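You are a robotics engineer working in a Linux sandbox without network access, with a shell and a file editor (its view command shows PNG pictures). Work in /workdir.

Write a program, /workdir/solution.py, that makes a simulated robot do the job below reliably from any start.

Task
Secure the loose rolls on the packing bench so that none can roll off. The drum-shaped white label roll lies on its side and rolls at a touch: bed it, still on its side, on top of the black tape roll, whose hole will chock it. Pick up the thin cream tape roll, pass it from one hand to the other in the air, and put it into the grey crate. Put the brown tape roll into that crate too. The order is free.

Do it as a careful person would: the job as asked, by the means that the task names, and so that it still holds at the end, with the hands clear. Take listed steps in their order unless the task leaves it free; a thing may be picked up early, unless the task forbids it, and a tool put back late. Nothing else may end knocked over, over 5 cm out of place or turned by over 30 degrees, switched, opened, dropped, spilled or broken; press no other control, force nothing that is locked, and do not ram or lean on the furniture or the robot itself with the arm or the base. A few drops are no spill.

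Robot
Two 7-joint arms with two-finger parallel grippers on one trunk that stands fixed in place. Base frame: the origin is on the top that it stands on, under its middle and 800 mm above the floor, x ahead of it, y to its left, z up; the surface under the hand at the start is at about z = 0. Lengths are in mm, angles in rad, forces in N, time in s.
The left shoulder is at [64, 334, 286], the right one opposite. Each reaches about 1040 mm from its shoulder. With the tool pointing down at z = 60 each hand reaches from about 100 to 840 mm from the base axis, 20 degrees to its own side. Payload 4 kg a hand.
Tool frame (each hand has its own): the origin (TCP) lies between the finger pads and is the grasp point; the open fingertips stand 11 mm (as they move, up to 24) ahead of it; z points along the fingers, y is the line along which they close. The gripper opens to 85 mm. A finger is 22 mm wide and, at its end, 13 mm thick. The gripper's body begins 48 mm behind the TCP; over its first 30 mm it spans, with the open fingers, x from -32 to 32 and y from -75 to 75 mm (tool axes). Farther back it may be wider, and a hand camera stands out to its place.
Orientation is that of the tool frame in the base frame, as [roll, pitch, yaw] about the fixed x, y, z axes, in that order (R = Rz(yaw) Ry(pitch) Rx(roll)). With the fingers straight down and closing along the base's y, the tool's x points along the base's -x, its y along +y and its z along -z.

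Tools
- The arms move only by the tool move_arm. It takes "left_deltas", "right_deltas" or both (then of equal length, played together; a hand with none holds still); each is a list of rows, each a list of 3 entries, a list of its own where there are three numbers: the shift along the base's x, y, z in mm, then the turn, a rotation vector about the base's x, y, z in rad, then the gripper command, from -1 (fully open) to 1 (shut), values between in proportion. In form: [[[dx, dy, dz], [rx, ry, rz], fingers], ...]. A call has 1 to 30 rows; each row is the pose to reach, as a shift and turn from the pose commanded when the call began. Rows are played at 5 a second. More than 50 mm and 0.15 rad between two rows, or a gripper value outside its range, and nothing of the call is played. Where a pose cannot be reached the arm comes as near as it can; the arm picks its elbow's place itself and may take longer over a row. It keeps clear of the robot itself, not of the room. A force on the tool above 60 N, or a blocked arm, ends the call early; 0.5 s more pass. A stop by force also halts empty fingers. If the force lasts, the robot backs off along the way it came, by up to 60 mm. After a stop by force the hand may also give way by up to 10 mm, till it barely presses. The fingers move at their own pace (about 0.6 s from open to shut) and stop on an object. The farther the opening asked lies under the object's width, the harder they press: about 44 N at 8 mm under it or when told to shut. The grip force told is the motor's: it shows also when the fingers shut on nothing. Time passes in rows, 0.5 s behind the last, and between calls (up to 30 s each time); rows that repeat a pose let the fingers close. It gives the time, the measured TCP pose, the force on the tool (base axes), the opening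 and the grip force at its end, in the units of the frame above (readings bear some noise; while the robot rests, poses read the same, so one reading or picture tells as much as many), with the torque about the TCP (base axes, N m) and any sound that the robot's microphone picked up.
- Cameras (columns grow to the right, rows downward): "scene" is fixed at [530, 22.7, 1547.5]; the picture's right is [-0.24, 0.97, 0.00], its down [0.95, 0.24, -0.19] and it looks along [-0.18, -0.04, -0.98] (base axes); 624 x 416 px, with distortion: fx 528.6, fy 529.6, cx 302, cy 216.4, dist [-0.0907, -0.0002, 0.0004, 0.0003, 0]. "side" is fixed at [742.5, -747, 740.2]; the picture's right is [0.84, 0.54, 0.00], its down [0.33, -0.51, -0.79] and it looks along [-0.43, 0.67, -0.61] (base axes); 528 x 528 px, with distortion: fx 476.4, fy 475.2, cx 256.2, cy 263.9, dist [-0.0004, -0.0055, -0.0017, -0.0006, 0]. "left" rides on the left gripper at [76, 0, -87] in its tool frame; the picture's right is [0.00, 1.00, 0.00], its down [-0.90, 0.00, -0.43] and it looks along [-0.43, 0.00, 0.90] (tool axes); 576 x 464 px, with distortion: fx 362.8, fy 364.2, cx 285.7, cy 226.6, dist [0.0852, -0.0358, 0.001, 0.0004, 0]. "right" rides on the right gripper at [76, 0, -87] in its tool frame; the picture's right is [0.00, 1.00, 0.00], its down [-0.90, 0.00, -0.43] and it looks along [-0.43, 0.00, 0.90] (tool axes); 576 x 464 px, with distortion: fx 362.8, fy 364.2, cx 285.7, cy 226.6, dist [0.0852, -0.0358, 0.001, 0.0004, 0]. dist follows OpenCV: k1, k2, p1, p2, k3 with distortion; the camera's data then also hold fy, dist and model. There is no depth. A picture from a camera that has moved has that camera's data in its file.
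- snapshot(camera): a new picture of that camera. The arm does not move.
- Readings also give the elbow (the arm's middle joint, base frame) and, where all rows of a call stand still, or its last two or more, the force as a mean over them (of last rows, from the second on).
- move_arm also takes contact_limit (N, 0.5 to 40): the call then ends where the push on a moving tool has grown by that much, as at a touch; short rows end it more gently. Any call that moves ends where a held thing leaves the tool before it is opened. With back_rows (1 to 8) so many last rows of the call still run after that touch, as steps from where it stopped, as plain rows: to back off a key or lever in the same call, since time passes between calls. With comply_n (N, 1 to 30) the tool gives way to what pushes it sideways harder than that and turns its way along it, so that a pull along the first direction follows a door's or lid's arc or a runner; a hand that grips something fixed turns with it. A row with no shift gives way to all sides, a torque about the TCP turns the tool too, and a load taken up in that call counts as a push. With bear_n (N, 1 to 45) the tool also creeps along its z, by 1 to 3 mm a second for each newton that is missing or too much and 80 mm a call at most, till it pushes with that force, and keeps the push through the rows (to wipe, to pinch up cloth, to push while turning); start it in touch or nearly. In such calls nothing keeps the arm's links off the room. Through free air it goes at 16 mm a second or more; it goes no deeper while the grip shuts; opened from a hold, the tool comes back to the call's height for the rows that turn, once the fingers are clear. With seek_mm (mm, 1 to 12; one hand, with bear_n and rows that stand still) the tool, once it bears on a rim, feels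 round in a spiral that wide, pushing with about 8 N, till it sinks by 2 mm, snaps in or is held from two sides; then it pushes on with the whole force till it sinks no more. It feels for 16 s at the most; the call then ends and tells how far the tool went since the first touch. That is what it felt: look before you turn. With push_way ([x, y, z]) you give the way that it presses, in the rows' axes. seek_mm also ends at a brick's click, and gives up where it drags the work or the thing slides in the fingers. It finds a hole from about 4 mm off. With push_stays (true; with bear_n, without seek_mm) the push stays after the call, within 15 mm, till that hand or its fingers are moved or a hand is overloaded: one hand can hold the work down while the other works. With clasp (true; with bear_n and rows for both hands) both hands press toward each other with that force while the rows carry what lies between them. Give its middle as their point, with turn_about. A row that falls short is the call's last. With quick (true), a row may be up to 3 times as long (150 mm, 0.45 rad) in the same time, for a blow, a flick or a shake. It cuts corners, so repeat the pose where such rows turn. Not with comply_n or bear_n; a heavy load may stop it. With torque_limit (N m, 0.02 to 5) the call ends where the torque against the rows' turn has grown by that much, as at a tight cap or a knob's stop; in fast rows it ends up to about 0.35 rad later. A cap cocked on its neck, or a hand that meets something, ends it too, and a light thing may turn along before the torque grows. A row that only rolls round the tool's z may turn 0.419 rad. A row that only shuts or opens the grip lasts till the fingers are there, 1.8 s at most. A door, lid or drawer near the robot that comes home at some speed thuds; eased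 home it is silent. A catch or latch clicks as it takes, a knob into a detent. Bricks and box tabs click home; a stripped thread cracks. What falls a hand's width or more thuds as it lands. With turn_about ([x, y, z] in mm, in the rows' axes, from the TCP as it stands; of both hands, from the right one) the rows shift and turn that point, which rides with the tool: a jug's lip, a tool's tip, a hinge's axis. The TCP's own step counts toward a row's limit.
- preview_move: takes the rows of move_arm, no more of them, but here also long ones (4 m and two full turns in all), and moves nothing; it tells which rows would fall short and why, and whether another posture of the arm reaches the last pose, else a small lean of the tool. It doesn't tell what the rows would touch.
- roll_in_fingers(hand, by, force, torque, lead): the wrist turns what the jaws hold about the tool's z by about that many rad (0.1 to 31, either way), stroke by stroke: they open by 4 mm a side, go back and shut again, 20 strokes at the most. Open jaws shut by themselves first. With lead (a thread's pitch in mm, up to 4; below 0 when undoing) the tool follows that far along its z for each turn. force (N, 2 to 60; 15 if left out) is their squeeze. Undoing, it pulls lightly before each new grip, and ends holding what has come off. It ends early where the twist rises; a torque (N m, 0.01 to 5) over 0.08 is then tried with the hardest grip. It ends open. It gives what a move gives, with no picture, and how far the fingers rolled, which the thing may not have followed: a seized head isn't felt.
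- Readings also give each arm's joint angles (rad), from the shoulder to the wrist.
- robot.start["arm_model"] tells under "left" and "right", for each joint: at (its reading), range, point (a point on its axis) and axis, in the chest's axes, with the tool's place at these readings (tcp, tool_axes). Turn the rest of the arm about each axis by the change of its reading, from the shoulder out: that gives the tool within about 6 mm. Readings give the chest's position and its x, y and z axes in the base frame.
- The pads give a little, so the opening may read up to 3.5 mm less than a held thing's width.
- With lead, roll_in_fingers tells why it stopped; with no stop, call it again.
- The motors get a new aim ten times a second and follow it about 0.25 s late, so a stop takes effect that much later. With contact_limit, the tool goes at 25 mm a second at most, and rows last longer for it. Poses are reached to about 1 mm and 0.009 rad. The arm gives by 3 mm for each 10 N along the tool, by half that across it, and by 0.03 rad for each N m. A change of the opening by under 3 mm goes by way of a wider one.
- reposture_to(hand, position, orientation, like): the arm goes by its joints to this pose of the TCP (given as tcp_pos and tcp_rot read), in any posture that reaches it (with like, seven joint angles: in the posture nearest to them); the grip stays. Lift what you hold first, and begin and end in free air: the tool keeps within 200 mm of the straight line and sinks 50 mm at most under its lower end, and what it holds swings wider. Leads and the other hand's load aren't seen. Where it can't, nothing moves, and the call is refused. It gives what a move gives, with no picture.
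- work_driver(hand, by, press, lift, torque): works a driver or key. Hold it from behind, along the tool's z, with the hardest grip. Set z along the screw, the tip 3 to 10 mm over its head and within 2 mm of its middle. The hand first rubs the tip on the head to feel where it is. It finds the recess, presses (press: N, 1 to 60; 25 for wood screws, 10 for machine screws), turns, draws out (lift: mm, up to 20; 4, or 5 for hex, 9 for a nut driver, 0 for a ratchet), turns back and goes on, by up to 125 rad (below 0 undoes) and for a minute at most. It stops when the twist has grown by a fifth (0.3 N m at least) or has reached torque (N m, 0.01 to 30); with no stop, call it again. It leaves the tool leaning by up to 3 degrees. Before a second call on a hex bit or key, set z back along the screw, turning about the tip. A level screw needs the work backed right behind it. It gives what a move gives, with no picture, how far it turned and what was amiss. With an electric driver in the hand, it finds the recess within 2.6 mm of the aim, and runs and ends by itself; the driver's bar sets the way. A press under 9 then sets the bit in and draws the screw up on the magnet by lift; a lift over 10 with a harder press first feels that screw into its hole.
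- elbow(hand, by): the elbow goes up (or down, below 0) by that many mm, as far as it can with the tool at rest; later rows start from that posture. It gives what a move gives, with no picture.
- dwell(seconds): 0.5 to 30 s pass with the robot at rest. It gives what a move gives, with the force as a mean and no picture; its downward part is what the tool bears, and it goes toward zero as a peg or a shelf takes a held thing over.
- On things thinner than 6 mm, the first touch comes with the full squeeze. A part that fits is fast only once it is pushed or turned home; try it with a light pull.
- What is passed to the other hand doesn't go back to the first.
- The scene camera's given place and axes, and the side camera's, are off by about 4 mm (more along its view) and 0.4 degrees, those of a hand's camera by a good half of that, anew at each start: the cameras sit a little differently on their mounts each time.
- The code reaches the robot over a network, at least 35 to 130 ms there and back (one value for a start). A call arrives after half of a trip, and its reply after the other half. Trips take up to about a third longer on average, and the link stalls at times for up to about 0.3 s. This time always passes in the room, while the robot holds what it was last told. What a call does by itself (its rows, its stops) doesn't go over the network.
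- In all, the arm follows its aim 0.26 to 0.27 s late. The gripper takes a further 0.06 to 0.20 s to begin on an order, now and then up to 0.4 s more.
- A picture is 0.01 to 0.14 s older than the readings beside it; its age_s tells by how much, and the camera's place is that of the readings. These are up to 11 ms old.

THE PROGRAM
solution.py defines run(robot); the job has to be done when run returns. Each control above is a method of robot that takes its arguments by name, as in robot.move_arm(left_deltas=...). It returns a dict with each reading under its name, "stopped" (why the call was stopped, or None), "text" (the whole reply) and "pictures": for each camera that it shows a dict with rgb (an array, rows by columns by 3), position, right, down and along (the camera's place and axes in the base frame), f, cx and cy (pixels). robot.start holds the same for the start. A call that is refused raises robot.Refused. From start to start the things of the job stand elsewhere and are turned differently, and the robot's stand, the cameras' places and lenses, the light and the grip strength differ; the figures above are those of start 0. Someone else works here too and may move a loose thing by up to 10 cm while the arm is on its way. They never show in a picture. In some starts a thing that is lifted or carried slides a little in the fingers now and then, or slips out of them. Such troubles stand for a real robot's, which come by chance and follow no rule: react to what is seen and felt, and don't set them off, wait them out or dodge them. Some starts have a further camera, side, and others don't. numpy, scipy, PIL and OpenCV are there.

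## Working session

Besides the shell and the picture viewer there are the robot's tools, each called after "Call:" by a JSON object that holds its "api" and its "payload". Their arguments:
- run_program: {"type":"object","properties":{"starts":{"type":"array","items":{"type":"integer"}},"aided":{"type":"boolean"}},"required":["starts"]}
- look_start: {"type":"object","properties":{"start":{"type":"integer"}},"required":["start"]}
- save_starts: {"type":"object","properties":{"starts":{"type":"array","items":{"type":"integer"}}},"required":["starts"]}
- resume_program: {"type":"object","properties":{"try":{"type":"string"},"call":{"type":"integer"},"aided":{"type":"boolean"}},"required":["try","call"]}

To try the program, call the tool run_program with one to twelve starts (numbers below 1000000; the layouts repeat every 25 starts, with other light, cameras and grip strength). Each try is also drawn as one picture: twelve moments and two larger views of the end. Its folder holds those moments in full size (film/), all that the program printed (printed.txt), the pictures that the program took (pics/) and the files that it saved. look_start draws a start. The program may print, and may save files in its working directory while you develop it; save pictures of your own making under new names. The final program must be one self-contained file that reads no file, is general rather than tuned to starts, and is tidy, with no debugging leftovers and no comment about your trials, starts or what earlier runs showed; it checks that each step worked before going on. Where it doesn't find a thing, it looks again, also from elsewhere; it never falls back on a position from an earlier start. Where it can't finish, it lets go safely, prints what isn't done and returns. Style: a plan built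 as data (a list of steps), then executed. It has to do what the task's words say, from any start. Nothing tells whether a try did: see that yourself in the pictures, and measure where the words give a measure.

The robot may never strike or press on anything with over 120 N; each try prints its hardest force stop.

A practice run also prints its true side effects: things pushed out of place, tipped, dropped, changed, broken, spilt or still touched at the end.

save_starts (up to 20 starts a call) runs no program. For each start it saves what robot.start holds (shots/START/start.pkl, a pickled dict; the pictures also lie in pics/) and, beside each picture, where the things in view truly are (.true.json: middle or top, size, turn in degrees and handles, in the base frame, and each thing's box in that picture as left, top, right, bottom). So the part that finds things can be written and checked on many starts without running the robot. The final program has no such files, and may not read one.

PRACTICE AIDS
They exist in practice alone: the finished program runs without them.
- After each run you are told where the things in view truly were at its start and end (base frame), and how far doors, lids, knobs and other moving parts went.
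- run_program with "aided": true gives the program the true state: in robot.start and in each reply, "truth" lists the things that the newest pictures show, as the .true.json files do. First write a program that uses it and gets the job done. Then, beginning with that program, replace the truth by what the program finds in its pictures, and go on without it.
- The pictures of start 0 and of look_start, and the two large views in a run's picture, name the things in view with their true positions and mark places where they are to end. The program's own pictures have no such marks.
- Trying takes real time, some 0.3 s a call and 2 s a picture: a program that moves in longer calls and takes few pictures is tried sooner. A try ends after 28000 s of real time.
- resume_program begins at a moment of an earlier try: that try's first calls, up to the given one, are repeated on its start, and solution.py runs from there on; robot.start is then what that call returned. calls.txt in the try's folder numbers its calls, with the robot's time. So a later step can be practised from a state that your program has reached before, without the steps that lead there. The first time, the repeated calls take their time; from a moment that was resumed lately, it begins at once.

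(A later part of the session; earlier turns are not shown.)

```bash
cd /workdir/runs && cat 010_start6/log.txt | cut -c1-200 | sed -n 1,400p | awk '/pick up the brown/{f=1} f' | head -130
```

```text
pick up the brown tape roll
      m #59 t141.5 move l [410 401 485] o38.4 F[ 0.3 -0.4  0.3] q[-0.   0.1  0.2  1.1 -0.   1.9 -1.3]  
      m #60 t142.7 move l [411 400 485] o85.1 F[ 0.5 -0.3  0.3] q[-0.   0.1  0.2  1.1 -0.   1.9 -1.3]  
    chose the rest pose: left cost 0 0.1s slant 0 x[0. 1. 0.]
      m #62 t146.2 move r [ 494 -363  147] o85.1 F[0.  0.8 0.2] q[-0.1  0.5 -0.1  1.8  0.   0.9 -1.5]  
      m #63 t147.9 move r [ 494 -363  147] o42.8 F[ 0.2  0.3 -0.1] q[-0.1  0.5 -0.1  1.8  0.   0.9 -1.5]  
    chose the brown tape roll: right cost 0 0.1s slant 0 x[-0. -1. -0.]
    locate #64 0.2s brown s0.53 c[ 536.7 -362.9   24. ] tilt0.0 yaw0 ERR[0.7 0.1 0. ] T(136,0)
      m #65 t149.8 move r [ 492 -363   83] o42.8 F[-1.7  0.2  0. ] q[-0.1  0.6 -0.1  1.9  0.1  0.7 -1.5]  
    locate #66 0.2s brown s0.53 c[ 536.4 -362.7   24. ] tilt0.0 yaw0 ERR[0.4 0.3 0. ] T(136,0)
      m #67 t151.0 move r [ 492 -363   86] o42.8 F[-0.3 -0.5 -1.2] q[-0.1  0.6 -0.1  1.9  0.1  0.7 -1.6]  
      m #68 t154.0 move r [ 492 -363   39] o42.8 F[ 0.9 -0.5  0.6] q[-0.1  0.7 -0.   1.9  0.1  0.6 -1.5]  
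      m #69 t155.7 move r [ 492 -363   39] o16.9 F[ 0.1 -0.7  0. ] q[-0.1  0.7 -0.   1.9  0.1  0.6 -1.5]  
      m #70 t156.9 move r [ 490 -362   61] o16.9 F[-0.6 -0.2 -1.1] q[-0.1  0.6 -0.   1.9  0.   0.6 -1.5]  
      m #71 t158.1 move r [ 491 -363  122] o16.9 F[-0.3  0.1 -1.7] q[-0.1  0.5 -0.1  1.8  0.1  0.8 -1.5]  
    in_air #72 0.3s brown s0.56 c[ 535.4 -363.   106.2] tilt0.3 yaw134 ERR[ 0.4 -0.   0.2] T(136,0)
    load right brown [ -0.4 -44.6  15.7] [ -0.3   0.4 -57.3]
put the brown tape roll into the crate
      m #74 t164.4 move r [ 492 -363  288] o16.9 F[ 0.6 -0.1 -1.8] q[-0.1  0.3 -0.1  1.5  0.   1.3 -1.5]  
      INJECT brown mid
      m #75 t168.5 move r [426  17 290] o0.0 F[-0.3  0.  -0.7] q[ 0.6  0.5 -0.3  1.3  0.1  1.4 -2.2] the held thing left the tool (forced) 
      m #77 t171.2 move r [426  17 290] o26.7 F[0.8 0.5 0.3] q[ 0.6  0.5 -0.3  1.3  0.1  1.4 -2.2]  
  setback: the brown tape roll slipped out of the right hand
pick up the brown tape roll
      m #80 t177.5 move r [ 409 -400  485] o26.7 F[-0.2 -0.1  0.2] q[-0.1  0.1  0.1  1.1 -0.   1.9 -1.3]  
      m #81 t179.5 move r [ 409 -402  486] o85.3 F[ 0.4 -1.2  0. ] q[-0.1  0.1  0.1  1.1 -0.   1.9 -1.3]  
    chose the rest pose: right cost 0 0.1s slant 0 x[ 0. -1.  0.]
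      m #83 t182.0 move l [339 226 435] o85.1 F[1.1 0.  0.5] q[ 0.2 -0.3 -0.   1.7 -0.2  1.4 -1.7]  
    chose a lookout: left cost 11 0.7s slant 20 x[ 0.   1.  -0.2]
    spot #85 15.5s ('None', 'brown tape roll')
      m #87 t201.3 move l [407 400 484] o85.1 F[0.5 0.4 0.1] q[-0.   0.1  0.2  1.2 -0.   1.9 -1.3]  
    chose the rest pose: left cost 0 0.1s slant 0 x[0. 1. 0.]
    spot #88 27.1s ('None', 'brown tape roll')
      m #90 t230.7 move r [ 450 -298  487] o85.3 F[-0.3  0.3  0.3] q[ 0.1  0.2  0.   1.   0.   1.9 -1.7]  
    chose a lookout: right cost 0 0.1s slant 0 x[-0. -1.  0.]
    spot #92 21.0s brown s0.44 c[472.9 -55.7  53. ] tilt90.0 yaw95 ERR[1.9 2.3 0. ] T(5,90)
      m #94 t261.5 move r [ 455 -188  317] o85.3 F[-0.4  0.4 -0.3] q[-0.2  0.4  0.1  1.9 -1.   1.5  1.8]  
      m #95 t263.2 move r [ 456 -168  291] o85.3 F[ 0.4  0.  -0.1] q[-0.2  0.6  0.   1.7 -0.9  1.6  2.1]  
      m #96 t264.6 move r [ 454 -169  121] o85.3 F[-0.2 -0.1 -1.2] q[-0.2  0.9  0.   1.8 -1.   1.3  2.4]  
      m #97 t265.8 move r [ 454 -169  121] o43.1 F[-0.6  0.  -0.3] q[-0.2  0.9  0.   1.8 -1.   1.3  2.4]  
    chose the brown tape roll: right cost 82 0.2s slant 63 x[0.2 0.5 0.9]
    locate #98 0.1s brown s0.50 c[471.4 -57.8  53. ] tilt90.0 yaw95 ERR[0.4 0.2 0. ] T(5,90)
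      m #99 t267.3 move r [ 442 -118   97] o43.1 F[-0.8  0.2 -0.5] q[-0.1  0.9 -0.   1.9 -1.1  1.2  2.5]  
    locate #100 0.2s brown s0.50 c[471.8 -58.2  53. ] tilt90.0 yaw95 ERR[ 0.8 -0.2  0. ] T(5,90)
      m #101 t268.4 move r [ 443 -120   97] o43.1 F[ 0.1 -0.4  0.2] q[-0.1  0.9 -0.   1.8 -1.1  1.2  2.5]  
      m #102 t271.4 move r [433 -82  75] o43.1 F[ 0.4  0.6 -0.3] q[-0.1  1.  -0.1  1.9 -1.1  1.1  2.5]  
      T 272.6 #103 parcel tape roll [471.0, -58.0, 53.0] -> [473.0, -57.0, 56.0] yaw -171.0 tilt 101
      m #103 t272.6 move r [434 -82  75] o17.6 F[ 0.8 -0.1  1. ] q[-0.1  1.  -0.1  1.9 -1.1  1.1  2.5]  
      m #104 t273.8 move r [ 438 -100   84] o17.6 F[-0.7 -0.5 -2.2] q[-0.1  1.  -0.   1.9 -1.1  1.2  2.5]  
      T 275.1 #105 duct tape [462.0, -168.0, 24.0] -> [462.0, -225.0, 24.0] yaw 136.0 tilt 0
      m #105 t275.1 move r [ 450 -151  111] o17.0 F[ 0.   0.  -2.5] q[-0.2  0.9  0.   1.8 -1.   1.3  2.5]  
    in_air #106 0.2s brown s0.58 c[ 488.7 -126.8   88.9] tilt70.4 yaw100 ERR[ 0.7 -0.8 -1.1] T(11,110)
    load right brown [ 0.5 45.4 23.6] [ 8.   0.9 56.7]
put the brown tape roll into the crate
      T 281.7 #108 masking tape [291.0, 109.0, 17.0] -> [284.0, 163.0, 17.0] yaw 36.0 tilt 180
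      T 281.7 #108 weighing tote [373.0, 113.0, 90.0] -> [363.0, 182.0, 90.0] yaw -167.0 tilt 0
      m #108 t281.7 move r [419  88 279] o17.0 F[ 0.4  0.6 -1.3] q[1.  0.6 0.2 1.1 0.  1.5 1.4]  
    chose the crate's floor: right cost 34 0.1s slant 8 x[-0.7  0.7 -0.1]
    in_air #109 0.2s brown s0.51 c[453.8 115.5 254. ] tilt0.2 yaw126 ERR[ 0.8 -0.5 -0. ] T(63,180)
    load right brown [ 0.8 44.8 24.3] [ 8.3  0.8 56.7]
      m #110 t285.1 move r [420  87 228] o17.0 F[ 0.2  0.3 -1.3] q[1.  0.7 0.2 1.2 0.  1.3 1.4] stopped in row 6 (right hand): the force on the tool changed by as much as  
      m #111 t286.5 move r [419  88 280] o17.0 F[-0.3  0.  -1.8] q[1.  0.6 0.2 1.1 0.  1.5 1.4]  
  setback: something is in the way down to the crate's floor
put the brown tape roll into the crate
      m #112 t287.9 move r [418  89 330] o17.0 F[-0.4 -0.3 -1.3] q[1.  0.6 0.2 0.9 0.  1.6 1.4]  
      m #113 t296.8 repo r [ 410 -400  485] o16.7 F[ 0.5  0.1 -1.5] q[-0.1  0.1  0.1  1.1 -0.   1.9 -1.4]  
    chose the rest pose: right cost 0 0.4s slant 0 x[ 0. -1.  0.]
      m #115 t299.5 move l [425 197 488] o85.1 F[ 0.5  0.4 -0.4] q[ 0.3  0.2 -0.   1.   0.   1.9 -1.4]  
    chose a lookout: left cost 2 0.1s slant 0 x[0.5 0.9 0. ]
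      m #119 t305.5 move l [411 401 485] o85.1 F[ 1.3 -0.8 -0.7] q[-0.   0.1  0.2  1.1 -0.   1.9 -1.3]  
    chose the rest pose: left cost 0 0.1s slant 0 x[0. 1. 0.]
      m #120 t317.6 repo r [417 188 330] o16.7 F[-0.7  1.3 -1.5] q[ 1.   0.7 -0.   0.9  0.2  1.4  1.7]  
      m #121 t318.6 move r [416 188 278] o16.7 F[ 0.3  0.3 -1.7] q[ 1.   0.8 -0.   0.7  0.2  1.6  1.8]  
    chose the crate's floor: right cost 37 0.3s slant 8 x[-0.9  0.3 -0.1]
    in_air #122 0.2s brown s0.55 c[434.6 228.3 244.5] tilt8.0 yaw152 ERR[ 0.6  0.3 -0.5] T(89,172)
    load right brown [ 0.3 44.7 33.7] [ 0.3 -0.6 57.3]
      m #123 t327.6 move r [419 188  80] o16.7 F[-0.2  0.4 -1.1] q[ 0.9  1.  -0.1  1.1  0.1  1.1  1.8]  
      m #124 t329.6 move r [420 188  61] o16.7 F[ 0.5 -0.2 -0.5] q[ 0.9  1.  -0.1  1.1  0.1  1.1  1.8] stopped in row 7 (right hand): the force on the tool changed by as much as  
      m #125 t330.8 move r [420 188  61] o40.1 F[-0.2  0.2  0.4] q[ 0.9  1.  -0.1  1.1  0.1  1.1  1.8]  
      m #126 t332.2 move r [419 187  85] o40.1 F[-0.1 -0.4 -0.3] q[ 0.9  1.  -0.1  1.1  0.1  1.1  1.8]  
      m #127 t333.2 move r [419 186 121] o40.1 F[ 0.3 -0.1  1.2] q[ 0.9  0.9 -0.1  1.   0.1  1.2  1.8]  
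      m #128 t334.4 move r [419 187 180] o40.1 F[-0.4  0.  -0.7] q[ 0.9  0.9 -0.1  0.9  0.1  1.3  1.8]  
    locate #129 0.2s brown s0.53 c[433.7 230.3  28.5] tilt0.0 yaw0 ERR[0.7 0.3 0.5] T(89,180)
pick up the label roll
      m #131 t336.6 move r [419 186 290] o40.1 F[-0.5 -1.4  0.1] q[ 0.9  0.7 -0.1  1.   0.1  1.3  1.8]  
      m #132 t340.6 move r [ 216 -144  291] o40.1 F[-0.1  0.1 -0.3] q[ 0.7  0.   0.1  1.9 -0.2  1.4  0.9]  
      m #133 t342.0 move r [ 218 -144  135] o40.5 F[ 0.1 -0.2  0.5] q[ 0.7  0.3  0.2  2.2 -0.4  0.9  1.1]  
      m #134 t343.2 move r [ 218 -143  136] o85.3 F[ 0.  -0.1 -0.9] q[ 0.7  0.3  0.2  2.2 -0.4  0.9  1.1]  
    chose the label roll: right cost 16 0.2s slant 20 x[0.2 1.  0. ]
    locate #135 0.2s label s0.51 c[ 189.5 -130.4   40. ] tilt90.0 yaw80 ERR[ 0.5 -0.4  0. ] T(80,3)
  setback: the label roll has moved
pick up the label roll
      m #137 t345.1 move r [ 206 -133  141] o85.3 F[-1.  -0.4 -0.5] q[ 0.9  0.2  0.2  2.3 -0.2  0.8  0.8]  
    chose the label roll: right cost 6 0.1s slant 10 x[0.2 1.  0. ]
    locate #138 0.2s label s0.52 c[ 189.5 -130.6   40. ] tilt90.0 yaw80 ERR[ 0.5 -0.6  0. ] T(80,3)
      m #139 t346.8 move r [ 196 -131   78] o85.3 F[-0.9 -0.7 -0.5] q[ 0.9  0.4  0.1  2.4 -0.4  0.5  1. ]  
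    locate #140 0.2s label s0.44 c[ 189.7 -130.9   40. ] tilt90.0 yaw80 ERR[ 0.7 -0.9  0. ] T(80,3)
      m #141 t348.0 move r [ 197 -132   78] o85.3 F[ 0.4 -0.4 -0.1] q[ 0.8  0.4  0.1  2.4 -0.4  0.5  1. ]  
      m #142 t350.8 move r [ 188 -132   37] o85.3 F[-0.1 -0.3 -0.1] q[ 0.8  0.5 -0.   2.5 -0.5  0.3  1. ]  
      m #143 t352.3 move r [ 188 -132   37] o79.6 F[ 0.2 -1.2 -0.1] q[ 0.8  0.5 -0.   2.5 -0.5  0.3  1. ]  
      m #144 t353.5 move r [ 192 -133   58] o79.6 F[ 0.4  0.4 -2.7] q[ 0.8  0.4  0.1  2.4 -0.4  0.4  1. ]  
      m #145 t354.7 move r [ 201 -136  118] o79.6 F[-0.8  1.1 -3.7] q[ 0.9  0.3  0.1  2.4 -0.3  0.7  0.9]  
    in_air #146 0.3s label s0.49 c[ 202.8 -135.1  119.6] tilt89.9 yaw80 ERR[ 0.8 -1.1 -0.4] T(80,3)
    load right label [ 0.9  1.  -2. ] [57.3  0.   0. ]
bed the label roll on the black tape roll
      m #148 t360.5 move r [ 460 -179  124] o79.6 F[ 0.1 -0.5 -3.2] q[ 0.6  0.5  0.3  1.9 -0.2  0.8  1.1]  
    chose the black tape roll: right cost 1 0.2s slant 0 x[0.3 1.  0. ]
    in_air #149 0.2s label s0.48 c[ 460.6 -178.4  126.7] tilt89.9 yaw75 ERR[ 0.6 -0.4 -0.3] T(75,7)
    load right label [ 0.8  0.9 -2.2] [57.3 -0.   0.1]
    spot #149 0.0s ('None', 'black tape roll')
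  setback: the black tape roll is not where it was seen
find the black tape roll
      m #151 t366.3 move r [ 459 -180  331] o79.6 F[-0.1 -0.4 -2.9] q[ 0.6  0.3  0.4  1.5 -0.1  1.4  1.1]  
      m #152 t374.1 repo r [ 410 -400  485] o79.6 F[-0.1  1.  -3.1] q[-0.2  0.1  0.   1.1 -0.   1.9 -1.4]  
    chose the rest pose: right cost 0 0.6s slant 0 x[ 0. -1.  0.]
      m #153 t377.6 repo l [364  57 430] o85.1 F[0.2 0.4 0.2] q[ 0.5 -0.  -0.2  1.5 -0.1  1.3 -2.2]  
    chose a lookout: left cost 11 0.1s slant 20 x[ 0.   1.  -0.3]
    spot #155 1.5s black s0.49 c[ 460.9 -228.1   24. ] tilt0.0 yaw0 ERR[-1.1 -3.1  0. ] T(136,0)
bed the label roll on the black tape roll
      m #157 t383.5 move l [409 403 487] o85.1 F[-0.1 -0.2  0.4] q[ 0.   0.1  0.3  1.1 -0.   1.9 -1.3]  
    chose the rest pose: left cost 0 0.1s slant 0 x[0. 1. 0.]
      m #159 t389.8 move r [ 461 -215  126] o79.6 F[ 0.9  0.4 -2.6] q[ 0.2  0.5 -0.1  1.9  0.1  0.8 -1.9]  
    chose the black tape roll: right cost 0 0.2s slant 0 x[-0. -1.  0.]
    in_air #160 0.3s label s0.49 c[ 460.6 -216.4  129. ] tilt89.8 yaw90 ERR[-0.4  0.6  0. ] T(90,7)
    load right label [ 1.7  0.2 -2.5] [57.3  0.   0.2]
    locate #160 0.2s black s0.52 c[ 462.3 -226.    24. ] tilt0.0 yaw0 ERR[ 0.3 -1.   0. ] T(136,0)
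      m #161 t391.7 move r [ 463 -212  103] o79.6 F[ 0.2  0.  -3.5] q[ 0.2  0.5 -0.1  1.9  0.1  0.7 -1.9]  
    in_air #162 0.3s label s0.51 c[ 463.  -213.1  105. ] tilt89.7 yaw90 ERR[ 0.   0.9 -0. ] T(90,6)
    load right label [ 1.2  0.3 -2.4] [57.3  0.   0.2]
    locate #162 0.1s black s0.53 c[ 462.  -225.2   24. ] tilt0.0 yaw0 ERR[-0.  -0.2  0. ] T(136,0)
```

```bash
cd /workdir/runs && for s in 5 20; do echo == $s; cat 010_start$s/log.txt | cut -c1-190 | awk '/pick up the label/{f=1} f' | head -75; done
```

```text
== 5
pick up the label roll
      m #88 t194.3 move r [308 151 289] o38.7 F[ 0.  -0.3 -1.1] q[ 0.9  0.6 -0.4  1.1  0.2  1.5 -1.6]  
      m #89 t197.2 move r [ 172 -101  290] o38.7 F[-0.2 -0.4  0.5] q[ 0.6 -0.  -0.6  1.9  0.1  1.3 -0.7]  
      m #90 t199.4 move r [ 176 -100  142] o38.7 F[-1.6  1.  -0.3] q[ 0.7  0.3 -0.7  2.2  0.4  0.8 -1.1]  
      m #91 t200.8 move r [ 176 -100  142] o84.9 F[0.9 0.1 0.5] q[ 0.7  0.3 -0.7  2.2  0.4  0.8 -1.1]  
    chose the label roll: right cost 9 0.2s slant 10 x[0.8 0.5 0. ]
    locate #92 0.2s label s0.48 c[ 183.3 -113.5   40. ] tilt90.0 yaw33 ERR[-0.7  0.5  0. ] T(33,3)
      m #93 t202.7 move r [ 178 -106   78] o84.9 F[ 0.6 -0.5 -0.2] q[ 0.8  0.5 -0.5  2.3  0.6  0.6 -1.3]  
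    locate #94 0.2s label s0.43 c[ 183.4 -113.5   40. ] tilt90.0 yaw33 ERR[-0.6  0.5  0. ] T(33,3)
      m #95 t203.9 move r [ 180 -108   78] o84.9 F[ 0.8 -0.2  0.8] q[ 0.8  0.5 -0.5  2.3  0.6  0.6 -1.3]  
      m #96 t206.8 move r [ 183 -114   37] o84.9 F[ 0.2  0.6 -0.2] q[ 1.   0.6 -0.4  2.4  0.8  0.4 -1.5]  
      m #97 t208.3 move r [ 183 -114   38] o79.0 F[ 0.  -0.3  0.3] q[ 1.   0.6 -0.4  2.4  0.8  0.4 -1.5]  
      m #98 t209.5 move r [ 182 -111   58] o79.0 F[-0.5  1.3 -2.5] q[ 0.9  0.5 -0.4  2.4  0.7  0.5 -1.4]  
      m #99 t210.8 move r [ 175 -103  117] o79.0 F[ 0.4  0.1 -3.4] q[ 0.8  0.4 -0.6  2.3  0.5  0.7 -1.2]  
    in_air #100 0.2s label s0.48 c[ 174.1 -101.9  119.5] tilt89.8 yaw33 ERR[-0.9  0.1 -0.5] T(33,3)
    load right label [-0.5 -1.  -2.3] [57.3 -0.1  0.3]
bed the label roll on the black tape roll
      INJECT label late
      T 218.1 #102 duct tape [444.0, -98.0, 24.0] -> [397.0, -127.0, 24.0] yaw 122.0 tilt 0
      m #102 t218.1 move r [ 435 -107  125] o0.0 F[0.  0.5 0.1] q[ 0.1  0.6 -0.6  1.8  0.4  0.9 -0.4] the held thing left the tool (forced) 
      m #104 t221.1 move r [ 435 -107  125] o85.3 F[-0.2  0.2  0.4] q[ 0.1  0.6 -0.6  1.8  0.4  0.9 -0.4]  
  setback: the label roll slipped out of the right hand
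pick up the label roll
      m #107 t230.8 move r [ 384 -191  486] o85.3 F[-0.1 -0.5 -0.9] q[ 0.3  0.1 -0.2  1.1  0.   1.9 -2.5]  
    chose a lookout: right cost 10 0.4s slant 0 x[-0.5 -0.9  0. ]
    spot #109 0.9s ('None', 'black tape roll')
    spot #109 43.2s ('None', 'label roll')
      m #110 t266.7 repo r [ 410 -401  485] o85.3 F[0.2 0.  0. ] q[-0.2  0.1  0.   1.1 -0.   1.9 -1.4]  
    chose the rest pose: right cost 0 0.1s slant 0 x[ 0. -1.  0.]
    spot #111 81.2s label s0.50 c[ 375.  -142.4   73.9] tilt62.0 yaw30 ERR[ -2.   -4.4 -11.1] T(30,28)
      m #113 t298.4 move r [ 376 -240  488] o85.3 F[0.6 0.  0. ] q[ 0.1  0.1 -0.2  1.2  0.   1.9 -1.9]  
    chose a lookout: right cost 0 0.1s slant 0 x[-0. -1.  0.]
    spot #115 1.2s ('None', 'black tape roll')
    spot #115 49.7s ('None', 'label roll')
      m #117 t332.1 move r [ 399 -287  486] o85.3 F[ 0.2 -0.4 -0.9] q[ 0.1  0.1 -0.1  1.2  0.   1.9 -2.2]  
    chose a lookout: right cost 2 0.1s slant 0 x[-0.5 -0.9  0. ]
    spot #119 1.3s ('None', 'black tape roll')
    spot #119 53.7s ('None', 'label roll')
      m #121 t366.9 move r [ 251 -286  487] o85.3 F[-0.1 -0.3  0.2] q[ 0.1 -0.2 -0.1  1.5 -0.   1.9 -1.2]  
    chose a lookout: right cost 4 0.2s slant 0 x[ 0.5 -0.9  0. ]
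    spot #123 1.2s ('None', 'black tape roll')
    spot #123 40.4s ('None', 'label roll')
      m #125 t400.8 move r [ 536 -333  450] o85.3 F[0.6 0.5 0. ] q[-0.   0.1  0.1  1.3 -0.1  1.4 -1.5]  
    chose a lookout: right cost 12 0.1s slant 20 x[ 0.  -1.  -0.1]
    spot #127 1.2s ('None', 'black tape roll')
    spot #127 44.7s ('None', 'label roll')
      m #129 t434.0 move r [ 410 -399  486] o85.3 F[-0.2  0.1  0.1] q[-0.1  0.1  0.1  1.1 -0.   1.9 -1.4]  
    chose the rest pose: right cost 0 0.1s slant 0 x[ 0. -1.  0.]
      m #131 t436.0 move l [401 237 487] o84.8 F[0.4 1.  0.1] q[ 0.3  0.1  0.1  1.1 -0.   1.9 -2.4]  
    chose a lookout: left cost 2 0.1s slant 0 x[-0.5  0.9  0. ]
    spot #133 52.5s label s0.33 c[ 373.8 -137.8   87. ] tilt61.7 yaw30 ERR[-3.2  0.2  2. ] T(30,28)
      m #135 t469.6 move l [410 398 485] o84.8 F[-0.3  0.5  0.1] q[-0.   0.1  0.2  1.1 -0.   1.9 -1.3]  
    chose the rest pose: left cost 0 0.1s slant 0 x[0. 1. 0.]
      m #137 t475.6 move r [ 417 -114  176] o85.3 F[-0.1  0.6  0.2] q[ 0.4  0.8 -0.3  1.3  0.2  1.6 -0.2]  
    chose the label roll: right cost 23 0.1s slant 28 x[ 0.8  0.4 -0.5]
    locate #138 0.2s label s0.48 c[ 376.1 -137.5   84.5] tilt61.9 yaw30 ERR[-0.9  0.5 -0.5] T(30,28)
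      m #139 t477.4 move r [ 392 -128  119] o85.3 F[-0.1 -0.7  0.5] q[ 0.3  0.8 -0.4  1.5  0.2  1.4 -0.2]  
    locate #140 0.2s label s0.42 c[ 376.5 -137.2   84.9] tilt61.8 yaw30 ERR[-0.5  0.8 -0.1] T(30,28)
      m #141 t478.6 move r [ 392 -127  119] o85.3 F[-0.5  0.2  0.1] q[ 0.3  0.8 -0.4  1.5  0.2  1.4 -0.2]  
      m #142 t481.5 move r [ 375 -140   83] o85.3 F[0.  0.9 0.2] q[ 0.3  0.8 -0.3  1.6  0.2  1.3 -0.2]  
      m #143 t483.0 move r [ 375 -139   83] o79.2 F[ 0.2 -0.3 -0.4] q[ 0.3  0.8 -0.3  1.6  0.2  1.3 -0.2]  
      m #144 t484.2 move r [ 383 -134  100] o79.2 F[ 0.2 -0.3 -3.2] q[ 0.3  0.8 -0.3  1.5  0.2  1.3 -0.2]  
      m #145 t485.4 move r [ 408 -119  153] o79.2 F[-0.2  0.3 -4.1] q[ 0.3  0.8 -0.4  1.4  0.2  1.5 -0.2]  
    in_air #146 0.2s label s0.50 c[ 409.2 -117.4  155. ] tilt61.7 yaw30 ERR[-0.8  0.6  0. ] T(30,28)
    load right label [ 0.9 -0.7 -3. ] [-57.3   0.1   0. ]
bed the label roll on the black tape roll
      m #148 t490.3 move r [ 433 -107  126] o79.2 F[ 0.7  0.  -2.8] q[ 0.3  0.5 -0.4  1.8  0.3  0.8 -0.2]  
    chose the black tape roll: right cost 2 0.1s slant 0 x[ 0.9  0.5 -0. ]
    in_air #149 0.2s label s0.47 c[ 433.7 -106.5  128.9] tilt89.8 yaw30 ERR[-1.3  0.5 -0.1] T(30,3)
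    load right label [ 0.6 -0.4 -2.9] [-57.3   0.2  -0.1]
    spot #149 1.1s ('None', 'black tape roll')
  setback: the black tape roll is not where it was seen
find the black tape roll
      m #151 t496.7 move r [ 433 -107  329] o79.2 F[ 0.8  0.  -3.3] q[ 0.2  0.3 -0.4  1.4  0.1  1.4 -0.2]  
      m #152 t501.0 repo r [ 410 -400  486] o79.2 F[ 0.3  0.6 -2.7] q[-0.1  0.1  0.1  1.1 -0.   1.9 -1.4]  
== 20
pick up the label roll
      m #101 t221.9 move r [308 149 331] o39.7 F[ 0.1 -0.2  0.1] q[ 0.8  0.6 -0.7  1.   0.4  1.6 -1.6]  
      m #102 t225.6 repo r [215 -77 330] o39.7 F[ 0.5 -0.4 -0.7] q[ 0.7  0.  -0.1  1.8 -0.1  1.4 -2.6]  
      m #103 t227.2 move r [216 -77 140] o39.7 F[-0.5  0.   0.5] q[ 0.8  0.3 -0.   2.2 -0.2  0.8 -2.5]  
      m #104 t228.9 move r [216 -77 140] o85.3 F[-0.7 -0.2 -0.4] q[ 0.8  0.3 -0.   2.2 -0.2  0.8 -2.5]  
    chose the label roll: right cost 11 0.4s slant 10 x[-0.2 -1.   0. ]
    locate #105 0.2s label s0.48 c[197.7 -78.1  40. ] tilt90.0 yaw79 ERR[-0.3  0.9  0. ] T(80,3)
      m #106 t230.6 move r [204 -78  77] o85.3 F[-0.1 -0.6  0.2] q[ 0.8  0.4 -0.1  2.3 -0.2  0.5 -2.4]  
    locate #107 0.2s label s0.43 c[198.1 -78.   40. ] tilt90.0 yaw80 ERR[0.1 1.  0. ] T(80,3)
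      m #108 t231.8 move r [205 -79  80] o85.3 F[-0.3  0.2 -0.4] q[ 0.8  0.4 -0.1  2.3 -0.2  0.5 -2.4]  
      m #109 t234.6 move r [197 -79  37] o85.3 F[-0.2  0.8 -0.7] q[ 0.8  0.6 -0.1  2.3 -0.3  0.4 -2.4]  
      m #110 t236.1 move r [197 -79  37] o79.5 F[-0.1 -0.9  1.2] q[ 0.8  0.6 -0.1  2.3 -0.3  0.4 -2.4]  
      m #111 t237.3 move r [201 -81  58] o79.5 F[ 0.4  0.  -2.6] q[ 0.8  0.5 -0.1  2.3 -0.3  0.5 -2.4]  
      m #112 t238.8 move r [209 -82 116] o79.5 F[ 0.3 -0.6 -3. ] q[ 0.8  0.3 -0.   2.2 -0.2  0.7 -2.4]  
    in_air #113 0.2s label s0.47 c[209.5 -81.1 118.9] tilt89.6 yaw79 ERR[-0.5  0.9 -0.1] T(80,3)
    load right label [-0.9  0.2 -2.3] [-57.3  -0.2  -0.3]
bed the label roll on the black tape roll
      INJECT label late
      T 247.1 #115 duct tape [430.0, -144.0, 24.0] -> [389.0, -132.0, 24.0] yaw 78.0 tilt 0
      m #115 t247.1 move r [ 434 -129  128] o0.0 F[ 0.3 -0.2  0.6] q[ 0.6  0.5  0.1  1.9 -0.1  0.8 -2.3] the held thing left the tool (forced) 
      T 250.5 #117 label roll [391.0, -118.0, 85.0] -> [359.0, -110.0, 86.0] yaw 80.0 tilt 57
      T 250.5 #117 duct tape [389.0, -132.0, 24.0] -> [362.0, -126.0, 24.0] yaw 77.0 tilt 0
      m #117 t250.5 move r [ 434 -129  128] o85.4 F[ 0.1 -0.8 -0.1] q[ 0.6  0.5  0.1  1.9 -0.1  0.8 -2.3]  
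  setback: the label roll slipped out of the right hand
pick up the label roll
      T 255.7 #120 label roll [359.0, -110.0, 86.0] -> [367.0, -112.0, 84.0] yaw 77.0 tilt 71
      m #120 t255.7 move r [ 384 -215  483] o85.4 F[ 0.   0.4 -0.6] q[ 0.5  0.1  0.2  1.2 -0.   1.9 -2.4]  
    chose a lookout: right cost 1 0.1s slant 0 x[-0.5 -0.9  0. ]
    spot #122 0.4s ('None', 'black tape roll')
    spot #122 44.2s label s0.52 c[ 369.9 -110.3   83.2] tilt76.5 yaw76 ERR[ 2.9  1.7 -0.8] T(77,71)
      m #124 t289.7 move r [ 367 -137  186] o85.4 F[-0.7  0.2 -0.5] q[ 0.5  0.2  0.1  2.1 -0.3  0.7 -2. ]  
    chose the label roll: right cost 8 0.1s slant 13 x[-0.2 -0.9 -0.2]
    locate #125 0.2s label s0.41 c[ 366.4 -111.4   83.7] tilt79.2 yaw76 ERR[-0.6  0.6 -0.3] T(77,71)
      m #126 t291.5 move r [ 364 -116  120] o85.4 F[0.6 0.2 0.4] q[ 0.6  0.4  0.1  2.2 -0.4  0.5 -2. ]  
    locate #127 0.2s label s0.44 c[ 366.5 -111.3   83.7] tilt79.3 yaw76 ERR[-0.5  0.7 -0.3] T(77,71)
      m #128 t292.7 move r [ 365 -119  122] o85.4 F[0.6 0.5 0.5] q[ 0.6  0.4  0.1  2.2 -0.4  0.5 -2. ]  
      m #129 t295.5 move r [ 367 -111   81] o85.4 F[ 0.  -0.2  0.1] q[ 0.5  0.5  0.   2.2 -0.4  0.4 -1.9]  
      m #130 t297.2 move r [ 367 -111   81] o79.7 F[-0.3  0.1  0.3] q[ 0.5  0.5  0.   2.2 -0.4  0.4 -1.9]  
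      m #131 t298.4 move r [ 366 -116  100] o79.7 F[-0.2 -0.4 -3. ] q[ 0.6  0.4  0.1  2.2 -0.4  0.5 -1.9]  
      m #132 t299.6 move r [ 363 -126  161] o79.7 F[ 0.1  0.8 -2.9] q[ 0.6  0.3  0.2  2.1 -0.3  0.7 -2. ]  
    in_air #133 0.2s label s0.47 c[ 362.3 -125.8  163.3] tilt79.3 yaw77 ERR[-0.7  0.2 -0.7] T(77,70)
    load right label [-0.4  0.4 -2.4] [-57.3  -0.2   0.1]
bed the label roll on the black tape roll
      m #135 t303.4 move r [ 435 -131  125] o79.7 F[ 0.3 -0.2 -3.3] q[ 0.7  0.5  0.2  1.9 -0.2  0.8 -2.2]  
    chose the black tape roll: right cost 1 0.1s slant 0 x[-0.3 -1.  -0. ]
    in_air #136 0.3s label s0.51 c[ 435.2 -130.1  128.1] tilt89.8 yaw75 ERR[ 0.2  0.9 -0.9] T(75,70)
    load right label [-1.   0.4 -3.1] [-57.3  -0.1   0.1]
    spot #136 1.1s black s0.43 c[ 363.1 -126.5   24. ] tilt0.0 yaw0 ERR[0.1 0.5 0. ] T(78,0)
    locate #136 1.3s black s0.43 c[ 363.1 -126.5   24. ] tilt0.0 yaw0 ERR[0.1 0.5 0. ] T(78,0)
  setback: the black tape roll has moved
bed the label roll on the black tape roll
      m #138 t309.4 move r [ 360 -116  125] o79.7 F[ 0.5  0.3 -3.1] q[ 0.7  0.4  0.1  2.  -0.1  0.7 -1.9]  
    chose the black tape roll: right cost 2 0.1s slant 0 x[ 0.3 -1.  -0. ]
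    in_air #139 0.2s label s0.51 c[ 359.6 -115.3  128. ] tilt89.9 yaw105 ERR[-0.4  0.7 -1. ] T(105,70)
    load right label [-0.5  0.3 -2.9] [-57.3  -0.2   0.2]
    locate #139 0.2s black s0.53 c[ 363.1 -127.    24. ] tilt0.0 yaw0 ERR[0.1 0.  0. ] T(78,0)
      m #140 t311.2 move r [ 363 -116  101] o79.7 F[ 0.6 -0.8 -3.5] q[ 0.7  0.5  0.1  2.1 -0.1  0.6 -1.8]  
    in_air #141 0.3s label s0.51 c[ 362.  -115.8  104.3] tilt90.0 yaw105 ERR[-0.   0.2 -0.7] T(105,70)
    load right label [-0.7  0.4 -3. ] [-57.3  -0.2   0.1]
    locate #141 0.2s black s0.53 c[ 362.9 -127.    24. ] tilt0.0 yaw0 ERR[-0.1  0.   0. ] T(78,0)
      m #142 t312.7 move r [ 359 -116   96] o79.7 F[ 0.   0.3 -3.6] q[ 0.7  0.5  0.1  2.1 -0.1  0.6 -1.8]  
      m #143 t314.3 move r [ 360 -115   84] o79.7 F[ 0.3 -0.6 -4. ] q[ 0.7  0.5  0.1  2.1 -0.1  0.6 -1.8] stopped in row 5 (right hand): the force on the tool changed by as much as  
    in_air #144 0.2s label s0.48 c[ 359.7 -114.8   87.2] tilt89.3 yaw105 ERR[-0.3  0.2 -0.8] T(105,70)
    load right label [-0.6  0.1 -3.1] [-57.3  -0.3  -0.5]
    locate #144 0.2s black s0.51 c[ 363.  -126.8   24. ] tilt0.0 yaw0 ERR[0.  0.2 0. ] T(78,0)
      m #145 t315.9 move r [ 360 -116   84] o84.9 F[ 0.1 -0.2 -0.7] q[ 0.7  0.5  0.1  2.1 -0.1  0.6 -1.8]  
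      m #146 t317.5 move r [ 360 -116  108] o84.9 F[ 0.1 -0.3  0.2] q[ 0.7  0.4  0.1  2.1 -0.1  0.7 -1.8]  
      m #147 t318.6 move r [ 361 -116  144] o84.9 F[-0.5 -0.9 -0.7] q[ 0.7  0.4  0.1  2.  -0.1  0.8 -1.9]  
      m #149 t319.9 move r [ 357 -144  236] o84.9 F[-0.2  0.  -0.2] q[ 0.7  0.2  0.2  1.9 -0.   1.1 -2.1]  
    chose a lookout: right cost 1 0.1s slant 0 x[-0. -1.  0.]
    locate #151 0.2s label s0.41 c[ 360.6 -116.5   85.6] tilt84.9 yaw105 ERR[-0.4  0.5 -0.4] T(106,70)
    locate #151 0.1s black s0.48 c[ 363.5 -127.    24. ] tilt0.0 yaw0 ERR[0.5 1.  0. ] T(78,0)
check the result
      m #153 t324.8 move r [ 410 -402  489] o84.9 F[-0.2  0.2 -1.1] q[ 0.2  0.1  0.5  1.1 -0.1  1.9 -1.3]  
    chose the rest pose: right cost 0 0.1s slant 0 x[ 0. -1.  0.]
```

```bash
cd /workdir/runs && for s in 17; do echo == $s; cat 010_start$s/log.txt | cut -c1-220 | awk '/bed the label/{f=1} f' | head -50; done
```

```text
== 17
bed the label roll on the black tape roll
      INJECT label late
      T 205.4 #102 duct tape [451.0, -145.0, 24.0] -> [455.0, -136.0, 24.0] yaw -127.0 tilt 0
      m #102 t205.4 move r [ 443 -135  150] o0.1 F[-1.2 -1.   3.3] q[ 0.3  0.5 -0.3  1.8  0.2  0.9 -0.9] the held thing left the tool (forced) 
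      m #104 t208.6 move r [ 443 -135  149] o85.1 F[-0.2  0.3 -0.8] q[ 0.3  0.5 -0.3  1.8  0.2  0.8 -0.9]  
  setback: the label roll slipped out of the right hand
pick up the label roll
      m #107 t216.4 move r [ 395 -221  488] o85.1 F[0.5 0.  0. ] q[ 0.3  0.1  0.   1.1 -0.   1.9 -2.4]  
    chose a lookout: right cost 7 0.3s slant 0 x[-0.5 -0.9  0. ]
    spot #109 0.0s ('None', 'black tape roll')
    spot #109 48.4s label s0.47 c[ 436.5 -132.7   83.3] tilt75.6 yaw168 ERR[-1.5  1.3 -0.7] T(168,18)
      m #111 t253.2 move r [ 462 -139  182] o85.1 F[-0.3  0.  -0.3] q[ 0.2  0.6 -0.3  1.5 -0.   1.3 -0.6]  
    chose the label roll: right cost 18 0.2s slant 14 x[ 0.9 -0.2 -0.2]
    locate #112 0.2s label s0.48 c[ 438.2 -134.    82.9] tilt75.5 yaw168 ERR[ 0.2 -0.  -1.1] T(168,18)
      m #113 t254.9 move r [ 447 -136  121] o85.1 F[0.4 0.4 0.9] q[ 0.2  0.7 -0.3  1.6  0.   1.1 -0.6]  
    locate #114 0.2s label s0.51 c[ 438.3 -133.9   83. ] tilt75.5 yaw168 ERR[ 0.3  0.1 -1. ] T(168,18)
      m #115 t256.1 move r [ 448 -135  121] o85.1 F[ 0.6 -0.2 -0.3] q[ 0.2  0.7 -0.3  1.6  0.   1.1 -0.7]  
      m #116 t259.1 move r [ 437 -134   80] o85.1 F[ 0.1  0.3 -0.4] q[ 0.2  0.7 -0.3  1.7  0.   1.  -0.6]  
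      m #117 t260.6 move r [ 437 -134   80] o79.5 F[-0.5  0.1  0.5] q[ 0.2  0.7 -0.3  1.7  0.   1.  -0.6]  
      m #118 t261.9 move r [ 443 -136  100] o79.5 F[-0.4 -0.5 -3. ] q[ 0.2  0.7 -0.3  1.6  0.   1.  -0.6]  
      m #119 t263.3 move r [ 458 -140  157] o79.5 F[ 0.2  1.3 -2.6] q[ 0.2  0.6 -0.3  1.5  0.   1.2 -0.6]  
    in_air #120 0.2s label s0.47 c[ 458.5 -141.1  159.7] tilt75.6 yaw168 ERR[-0.5 -0.1 -1.3] T(168,19)
    load right label [ 0.3  0.4 -2.8] [-57.3   0.2   0.2]
bed the label roll on the black tape roll
      m #122 t266.9 move r [ 436 -139  126] o79.5 F[-0.3 -0.3 -2.7] q[ 0.3  0.5 -0.2  1.8  0.1  0.8 -0.9]  
    chose the black tape roll: right cost 1 0.1s slant 0 x[ 1.  -0.3 -0. ]
    in_air #123 0.2s label s0.48 c[ 436.3 -138.9  128.8] tilt90.0 yaw165 ERR[-0.7  0.1 -1.2] T(165,12)
    load right label [-0.2  0.3 -3.2] [-57.3   0.2   0.2]
    locate #123 0.1s black s0.65 c[ 454.6 -137.4   24. ] tilt0.0 yaw0 ERR[-0.4 -0.4  0. ] T(53,0)
      m #124 t268.6 move r [ 443 -134  101] o79.5 F[ 0.   0.9 -4.4] q[ 0.3  0.6 -0.2  1.9  0.1  0.7 -0.9]  
    in_air #125 0.2s label s0.47 c[ 443.2 -134.4  104.8] tilt89.8 yaw165 ERR[ 0.2 -0.4 -1.2] T(165,12)
    load right label [ 0.3  0.7 -3.6] [-57.3   0.2   0.3]
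    locate #125 0.1s black s0.59 c[ 455.  -137.7   24. ] tilt0.0 yaw0 ERR[ 0.  -0.7  0. ] T(53,0)
      m #126 t269.9 move r [ 444 -134   95] o79.5 F[-0.1 -0.6 -2.8] q[ 0.3  0.6 -0.2  1.9  0.1  0.7 -0.9]  
      m #127 t271.5 move r [ 444 -133   84] o79.5 F[ 0.3  0.5 -2.9] q[ 0.4  0.6 -0.2  1.9  0.1  0.7 -0.9] stopped in row 5 (right hand): the force on the tool changed by as much as  
    in_air #128 0.2s label s0.45 c[ 443.4 -133.9   87. ] tilt89.7 yaw165 ERR[-0.6  0.1 -1. ] T(165,12)
    load right label [-0.3  0.6 -3.5] [-57.3   0.1   0. ]
    locate #128 0.2s black s0.57 c[ 454.6 -137.5   24. ] tilt0.0 yaw0 ERR[-0.4 -0.5  0. ] T(53,0)
      T 273.1 #129 label roll [444.0, -134.0, 88.0] -> [443.0, -133.0, 85.0] yaw -16.0 tilt 16
      m #129 t273.1 move r [ 444 -133   84] o85.1 F[-0.4  0.  -0.8] q[ 0.4  0.6 -0.2  1.9  0.1  0.7 -0.9]  
      m #130 t274.7 move r [ 445 -133  109] o85.1 F[-0.1 -0.3  0.5] q[ 0.3  0.6 -0.2  1.8  0.1  0.8 -0.9]  
      m #131 t275.7 move r [ 444 -134  145] o85.1 F[ 0.5 -0.1 -0.5] q[ 0.3  0.5 -0.2  1.8  0.1  0.9 -0.8]  
      m #133 t277.0 move r [ 470 -150  237] o85.1 F[-0.7  0.7 -0.4] q[ 0.3  0.4 -0.1  1.6  0.1  1.2 -1. ]  
    chose a lookout: right cost 1 0.1s slant 0 x[ 0.9 -0.5  0. ]
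    locate #135 0.2s label s0.46 c[ 442.5 -133.1   84.3] tilt82.2 yaw164 ERR[-0.5 -0.1 -0.7] T(164,16)
    locate #135 0.1s black s0.59 c[ 455.1 -137.5   24. ] tilt0.0 yaw0 ERR[ 0.1 -0.5  0. ] T(53,0)
check the result
      m #137 t282.3 move r [ 408 -399  488] o85.1 F[ 0.5 -0.8  0. ] q[-0.   0.1  0.2  1.1 -0.   1.9 -1.3]  
    chose the rest pose: right cost 0 0.1s slant 0 x[ 0. -1.  0.]
      m #139 t283.8 move l [398 258 486] o85.4 F[ 1.2  0.3 -1.1] q[ 0.3  0.1  0.1  1.2  0.   1.9 -1.8]  
```

```bash
cd /workdir/runs && for s in 12 14; do echo == $s; cat 010_start$s/log.txt | cut -c1-170 | awk '/INJECT/{f=1} f' | grep -v '^      m' | head -45; done; grep -h "T .*duct tape" 00[3-9]*/log.txt | head -20
```

```text
== 12
      INJECT cream mid
      T 92.7 #34 duct tape [533.0, -165.0, 24.0] -> [535.0, -170.0, 24.0] yaw -170.0 tilt 0
  setback: the cream tape roll slipped out of the right hand
pick up the cream tape roll
    chose the rest pose: right cost 0 0.1s slant 0 x[ 0. -1.  0.]
    chose a lookout: left cost 0 0.1s slant 0 x[0. 1. 0.]
    spot #44 1.2s ('None', 'label roll')
    spot #44 62.8s ('None', 'cream tape roll')
    chose the rest pose: left cost 0 0.1s slant 0 x[0. 1. 0.]
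    spot #46 91.0s cream s0.36 c[479.  -44.5  12.5] tilt0.0 yaw0 ERR[ 8.  12.5 -0.5] T(124,180)
    chose a lookout: right cost 12 0.8s slant 20 x[-0.5 -0.8 -0.3]
    spot #49 1.7s cream s0.50 c[471.9 -56.9  12.5] tilt0.0 yaw0 ERR[ 0.9  0.1 -0.5] T(124,180)
    chose the cream tape roll: right cost 5 0.2s slant 0 x[ 0.7 -0.7  0. ]
    locate #53 0.1s cream s0.57 c[470.8 -55.8  12.5] tilt0.0 yaw0 ERR[-0.2  1.2 -0.5] T(124,180)
    locate #55 0.2s cream s0.56 c[470.5 -56.4  12.5] tilt0.0 yaw0 ERR[-0.5  0.6 -0.5] T(124,180)
    in_air #61 0.2s cream s0.54 c[470.5 -56.7  93.4] tilt0.2 yaw130 ERR[-0.5  0.3 -0.6] T(125,180)
    load right cream [ -0.4 -46.2  14.5] [  0.3  -0.2 -57.3]
pass the cream tape roll to the other hand
  setback: no clear way to the hand-over
pass the cream tape roll to the other hand
  setback: no clear way to the hand-over
pass the cream tape roll to the other hand
  setback: no clear way to the hand-over
pass the cream tape roll to the other hand
  setback: no clear way to the hand-over
    chose a free place: right cost 22 0.7s slant 0 x[0. 1. 0.]
    in_air #64 0.2s cream s0.49 c[ 339.9 -260.6  100.9] tilt0.4 yaw122 ERR[-1.1  0.4 -0.1] T(80,180)
    load right cream [  0.  -46.7  14.6] [  0.3   0.1 -57.3]
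pick up the cream tape roll
    chose the cream tape roll: right cost 1 0.1s slant 0 x[0.3 1.  0. ]
    locate #74 0.2s cream s0.54 c[ 340.2 -261.1   12.5] tilt0.0 yaw0 ERR[-0.8 -0.1 -0.5] T(80,180)
    locate #76 0.2s cream s0.47 c[ 340.4 -261.4   12.5] tilt0.0 yaw0 ERR[-0.6 -0.4 -0.5] T(80,180)
    in_air #82 0.3s cream s0.51 c[ 341.1 -262.3   91.6] tilt0.2 yaw159 ERR[-0.9 -0.3 -0.4] T(79,180)
    load right cream [ -0.2 -46.7  15.4] [ -0.   -0.  -57.3]
pass the cream tape roll to the other hand
      REFUSED reposture_to it found no way there; nothing moved
    chose the hand-over: right cost 9 3.9s slant 90 x[-0.5  0.  -0.9]
    in_air #86 0.2s cream s0.54 c[399.4 118.4 329.9] tilt89.8 yaw90 ERR[ 0.4  0.4 -0.1] T(0,90)
    load right cream [  0.3 -46.4  15.2] [  0.2   0.1 -57.3]
    chose the held roll: left cost 6 0.2s slant 90 x[ 0.  0. -1.]
    in_air #90 0.3s cream s0.47 c[399.6 117.5 331. ] tilt89.9 yaw90 ERR[ 0.6 -1.5  1. ] T(0,90)
    in_air #92 0.3s cream s0.50 c[399.3 118.  330.9] tilt89.9 yaw90 ERR[ 0.3 -0.   0.9] T(0,90)
put the cream tape roll into the crate
    chose the rest pose: right cost 0 0.2s slant 0 x[ 0. -1.  0.]
    chose the crate's floor: left cost 19 0.3s slant 0 x[ 0.3  1.  -0. ]
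== 14
      INJECT cream mid
  setback: the cream tape roll slipped out of the right hand
pick up the cream tape roll
    chose a lookout: right cost 6 0.2s slant 0 x[ 0.5 -0.9  0. ]
    spot #43 2.6s cream s0.49 c[387.3 -82.9  12.5] tilt0.0 yaw0 ERR[ 0.3 -0.9 -0.5] T(63,0)
    chose the cream tape roll: right cost 3 0.1s slant 0 x[ 1.  -0.3  0. ]
    locate #47 0.2s cream s0.54 c[387.1 -82.3  12.5] tilt0.0 yaw0 ERR[ 0.1 -0.3 -0.5] T(63,0)
    locate #49 0.2s cream s0.54 c[386.9 -82.3  12.5] tilt0.0 yaw0 ERR[-0.1 -0.3 -0.5] T(63,0)
    in_air #55 0.3s cream s0.51 c[386.5 -82.8  92.2] tilt0.2 yaw3 ERR[-0.5  0.2  0.2] T(62,0)
    load right cream [ -0.7 -46.   14.4] [ -0.2  -0.  -57.3]
pass the cream tape roll to the other hand
  setback: no clear way to the hand-over
pass the cream tape roll to the other hand
  setback: no clear way to the hand-over
pass the cream tape roll to the other hand
  setback: no clear way to the hand-over
pass the cream tape roll to the other hand
  setback: no clear way to the hand-over
    chose a free place: right cost 23 1.3s slant 0 x[-0.9 -0.4 -0. ]
    in_air #58 0.2s cream s0.56 c[ 346.  -398.4  102. ] tilt0.3 yaw133 ERR[-1.  -0.4 -0. ] T(100,0)
    load right cream [  0.5 -46.2  14.7] [ -0.5  -0.  -57.3]
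pick up the cream tape roll
    chose the cream tape roll: right cost 0 0.1s slant 0 x[-0.9 -0.5 -0. ]
    locate #68 0.2s cream s0.49 c[ 346.5 -397.7   12.5] tilt0.0 yaw0 ERR[-0.5 -0.7 -0.5] T(100,0)
    locate #70 0.2s cream s0.50 c[ 346.3 -397.5   12.5] tilt0.0 yaw0 ERR[-0.7 -0.5 -0.5] T(100,0)
    in_air #76 0.2s cream s0.55 c[ 344.9 -397.    92.7] tilt0.2 yaw49 ERR[-0.1 -0.  -0.3] T(100,0)
    load right cream [  0.3 -46.2  15.3] [ -0.2   0.4 -57.3]
pass the cream tape roll to the other hand
    chose the hand-over: right cost 1 0.1s slant 90 x[-1.  0.  0.]
    in_air #79 0.2s cream s0.47 c[367.4  93.9 328.6] tilt89.9 yaw90 ERR[-0.6 -0.1 -0.4] T(179,90)
    load right cream [  0.7 -46.6  14.6] [ -0.2   0.3 -57.3]
    chose the held roll: left cost 7 0.1s slant 90 x[-0.5  0.  -0.9]
    in_air #83 0.3s cream s0.46 c[368.4  93.6 329.2] tilt89.8 yaw90 ERR[ 0.4 -0.4  0.2] T(0,90)
    in_air #85 0.2s cream s0.49 c[368.3  93.6 329.4] tilt90.0 yaw90 ERR[ 0.3 -0.4  0.4] T(0,90)
put the cream tape roll into the crate
    chose the rest pose: right cost 0 0.2s slant 0 x[ 0. -1.  0.]
    chose the crate's floor: left cost 20 0.2s slant 0 x[0.3 1.  0. ]
    in_air #95 0.2s cream s0.51 c[287.1 139.8 241.2] tilt0.4 yaw77 ERR[ 0.1 -0.2 -0.8] T(63,180)
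    load left cream [  0.4 -45.5  14.5] [-0.5 -0.2 57.3]
    locate #102 0.1s cream s0.56 c[287.1 140.7  17. ] tilt0.0 yaw0 ERR[ 0.1 -0.3  0. ] T(63,180)
pick up the brown tape roll
    chose the rest pose: left cost 0 0.1s slant 0 x[0. 1. 0.]
    chose the brown tape roll: right cost 0 0.1s slant 0 x[-0. -1. -0.]
    locate #109 0.1s brown s0.52 c[ 640.  -330.3   24. ] tilt0.0 yaw0 ERR[-0.  -0.3  0. ] T(14,0)
    locate #111 0.1s brown s0.53 c[ 640.1 -330.1   24. ] tilt0.0 yaw0 ERR[ 0.1 -0.1  0. ] T(14,0)
```

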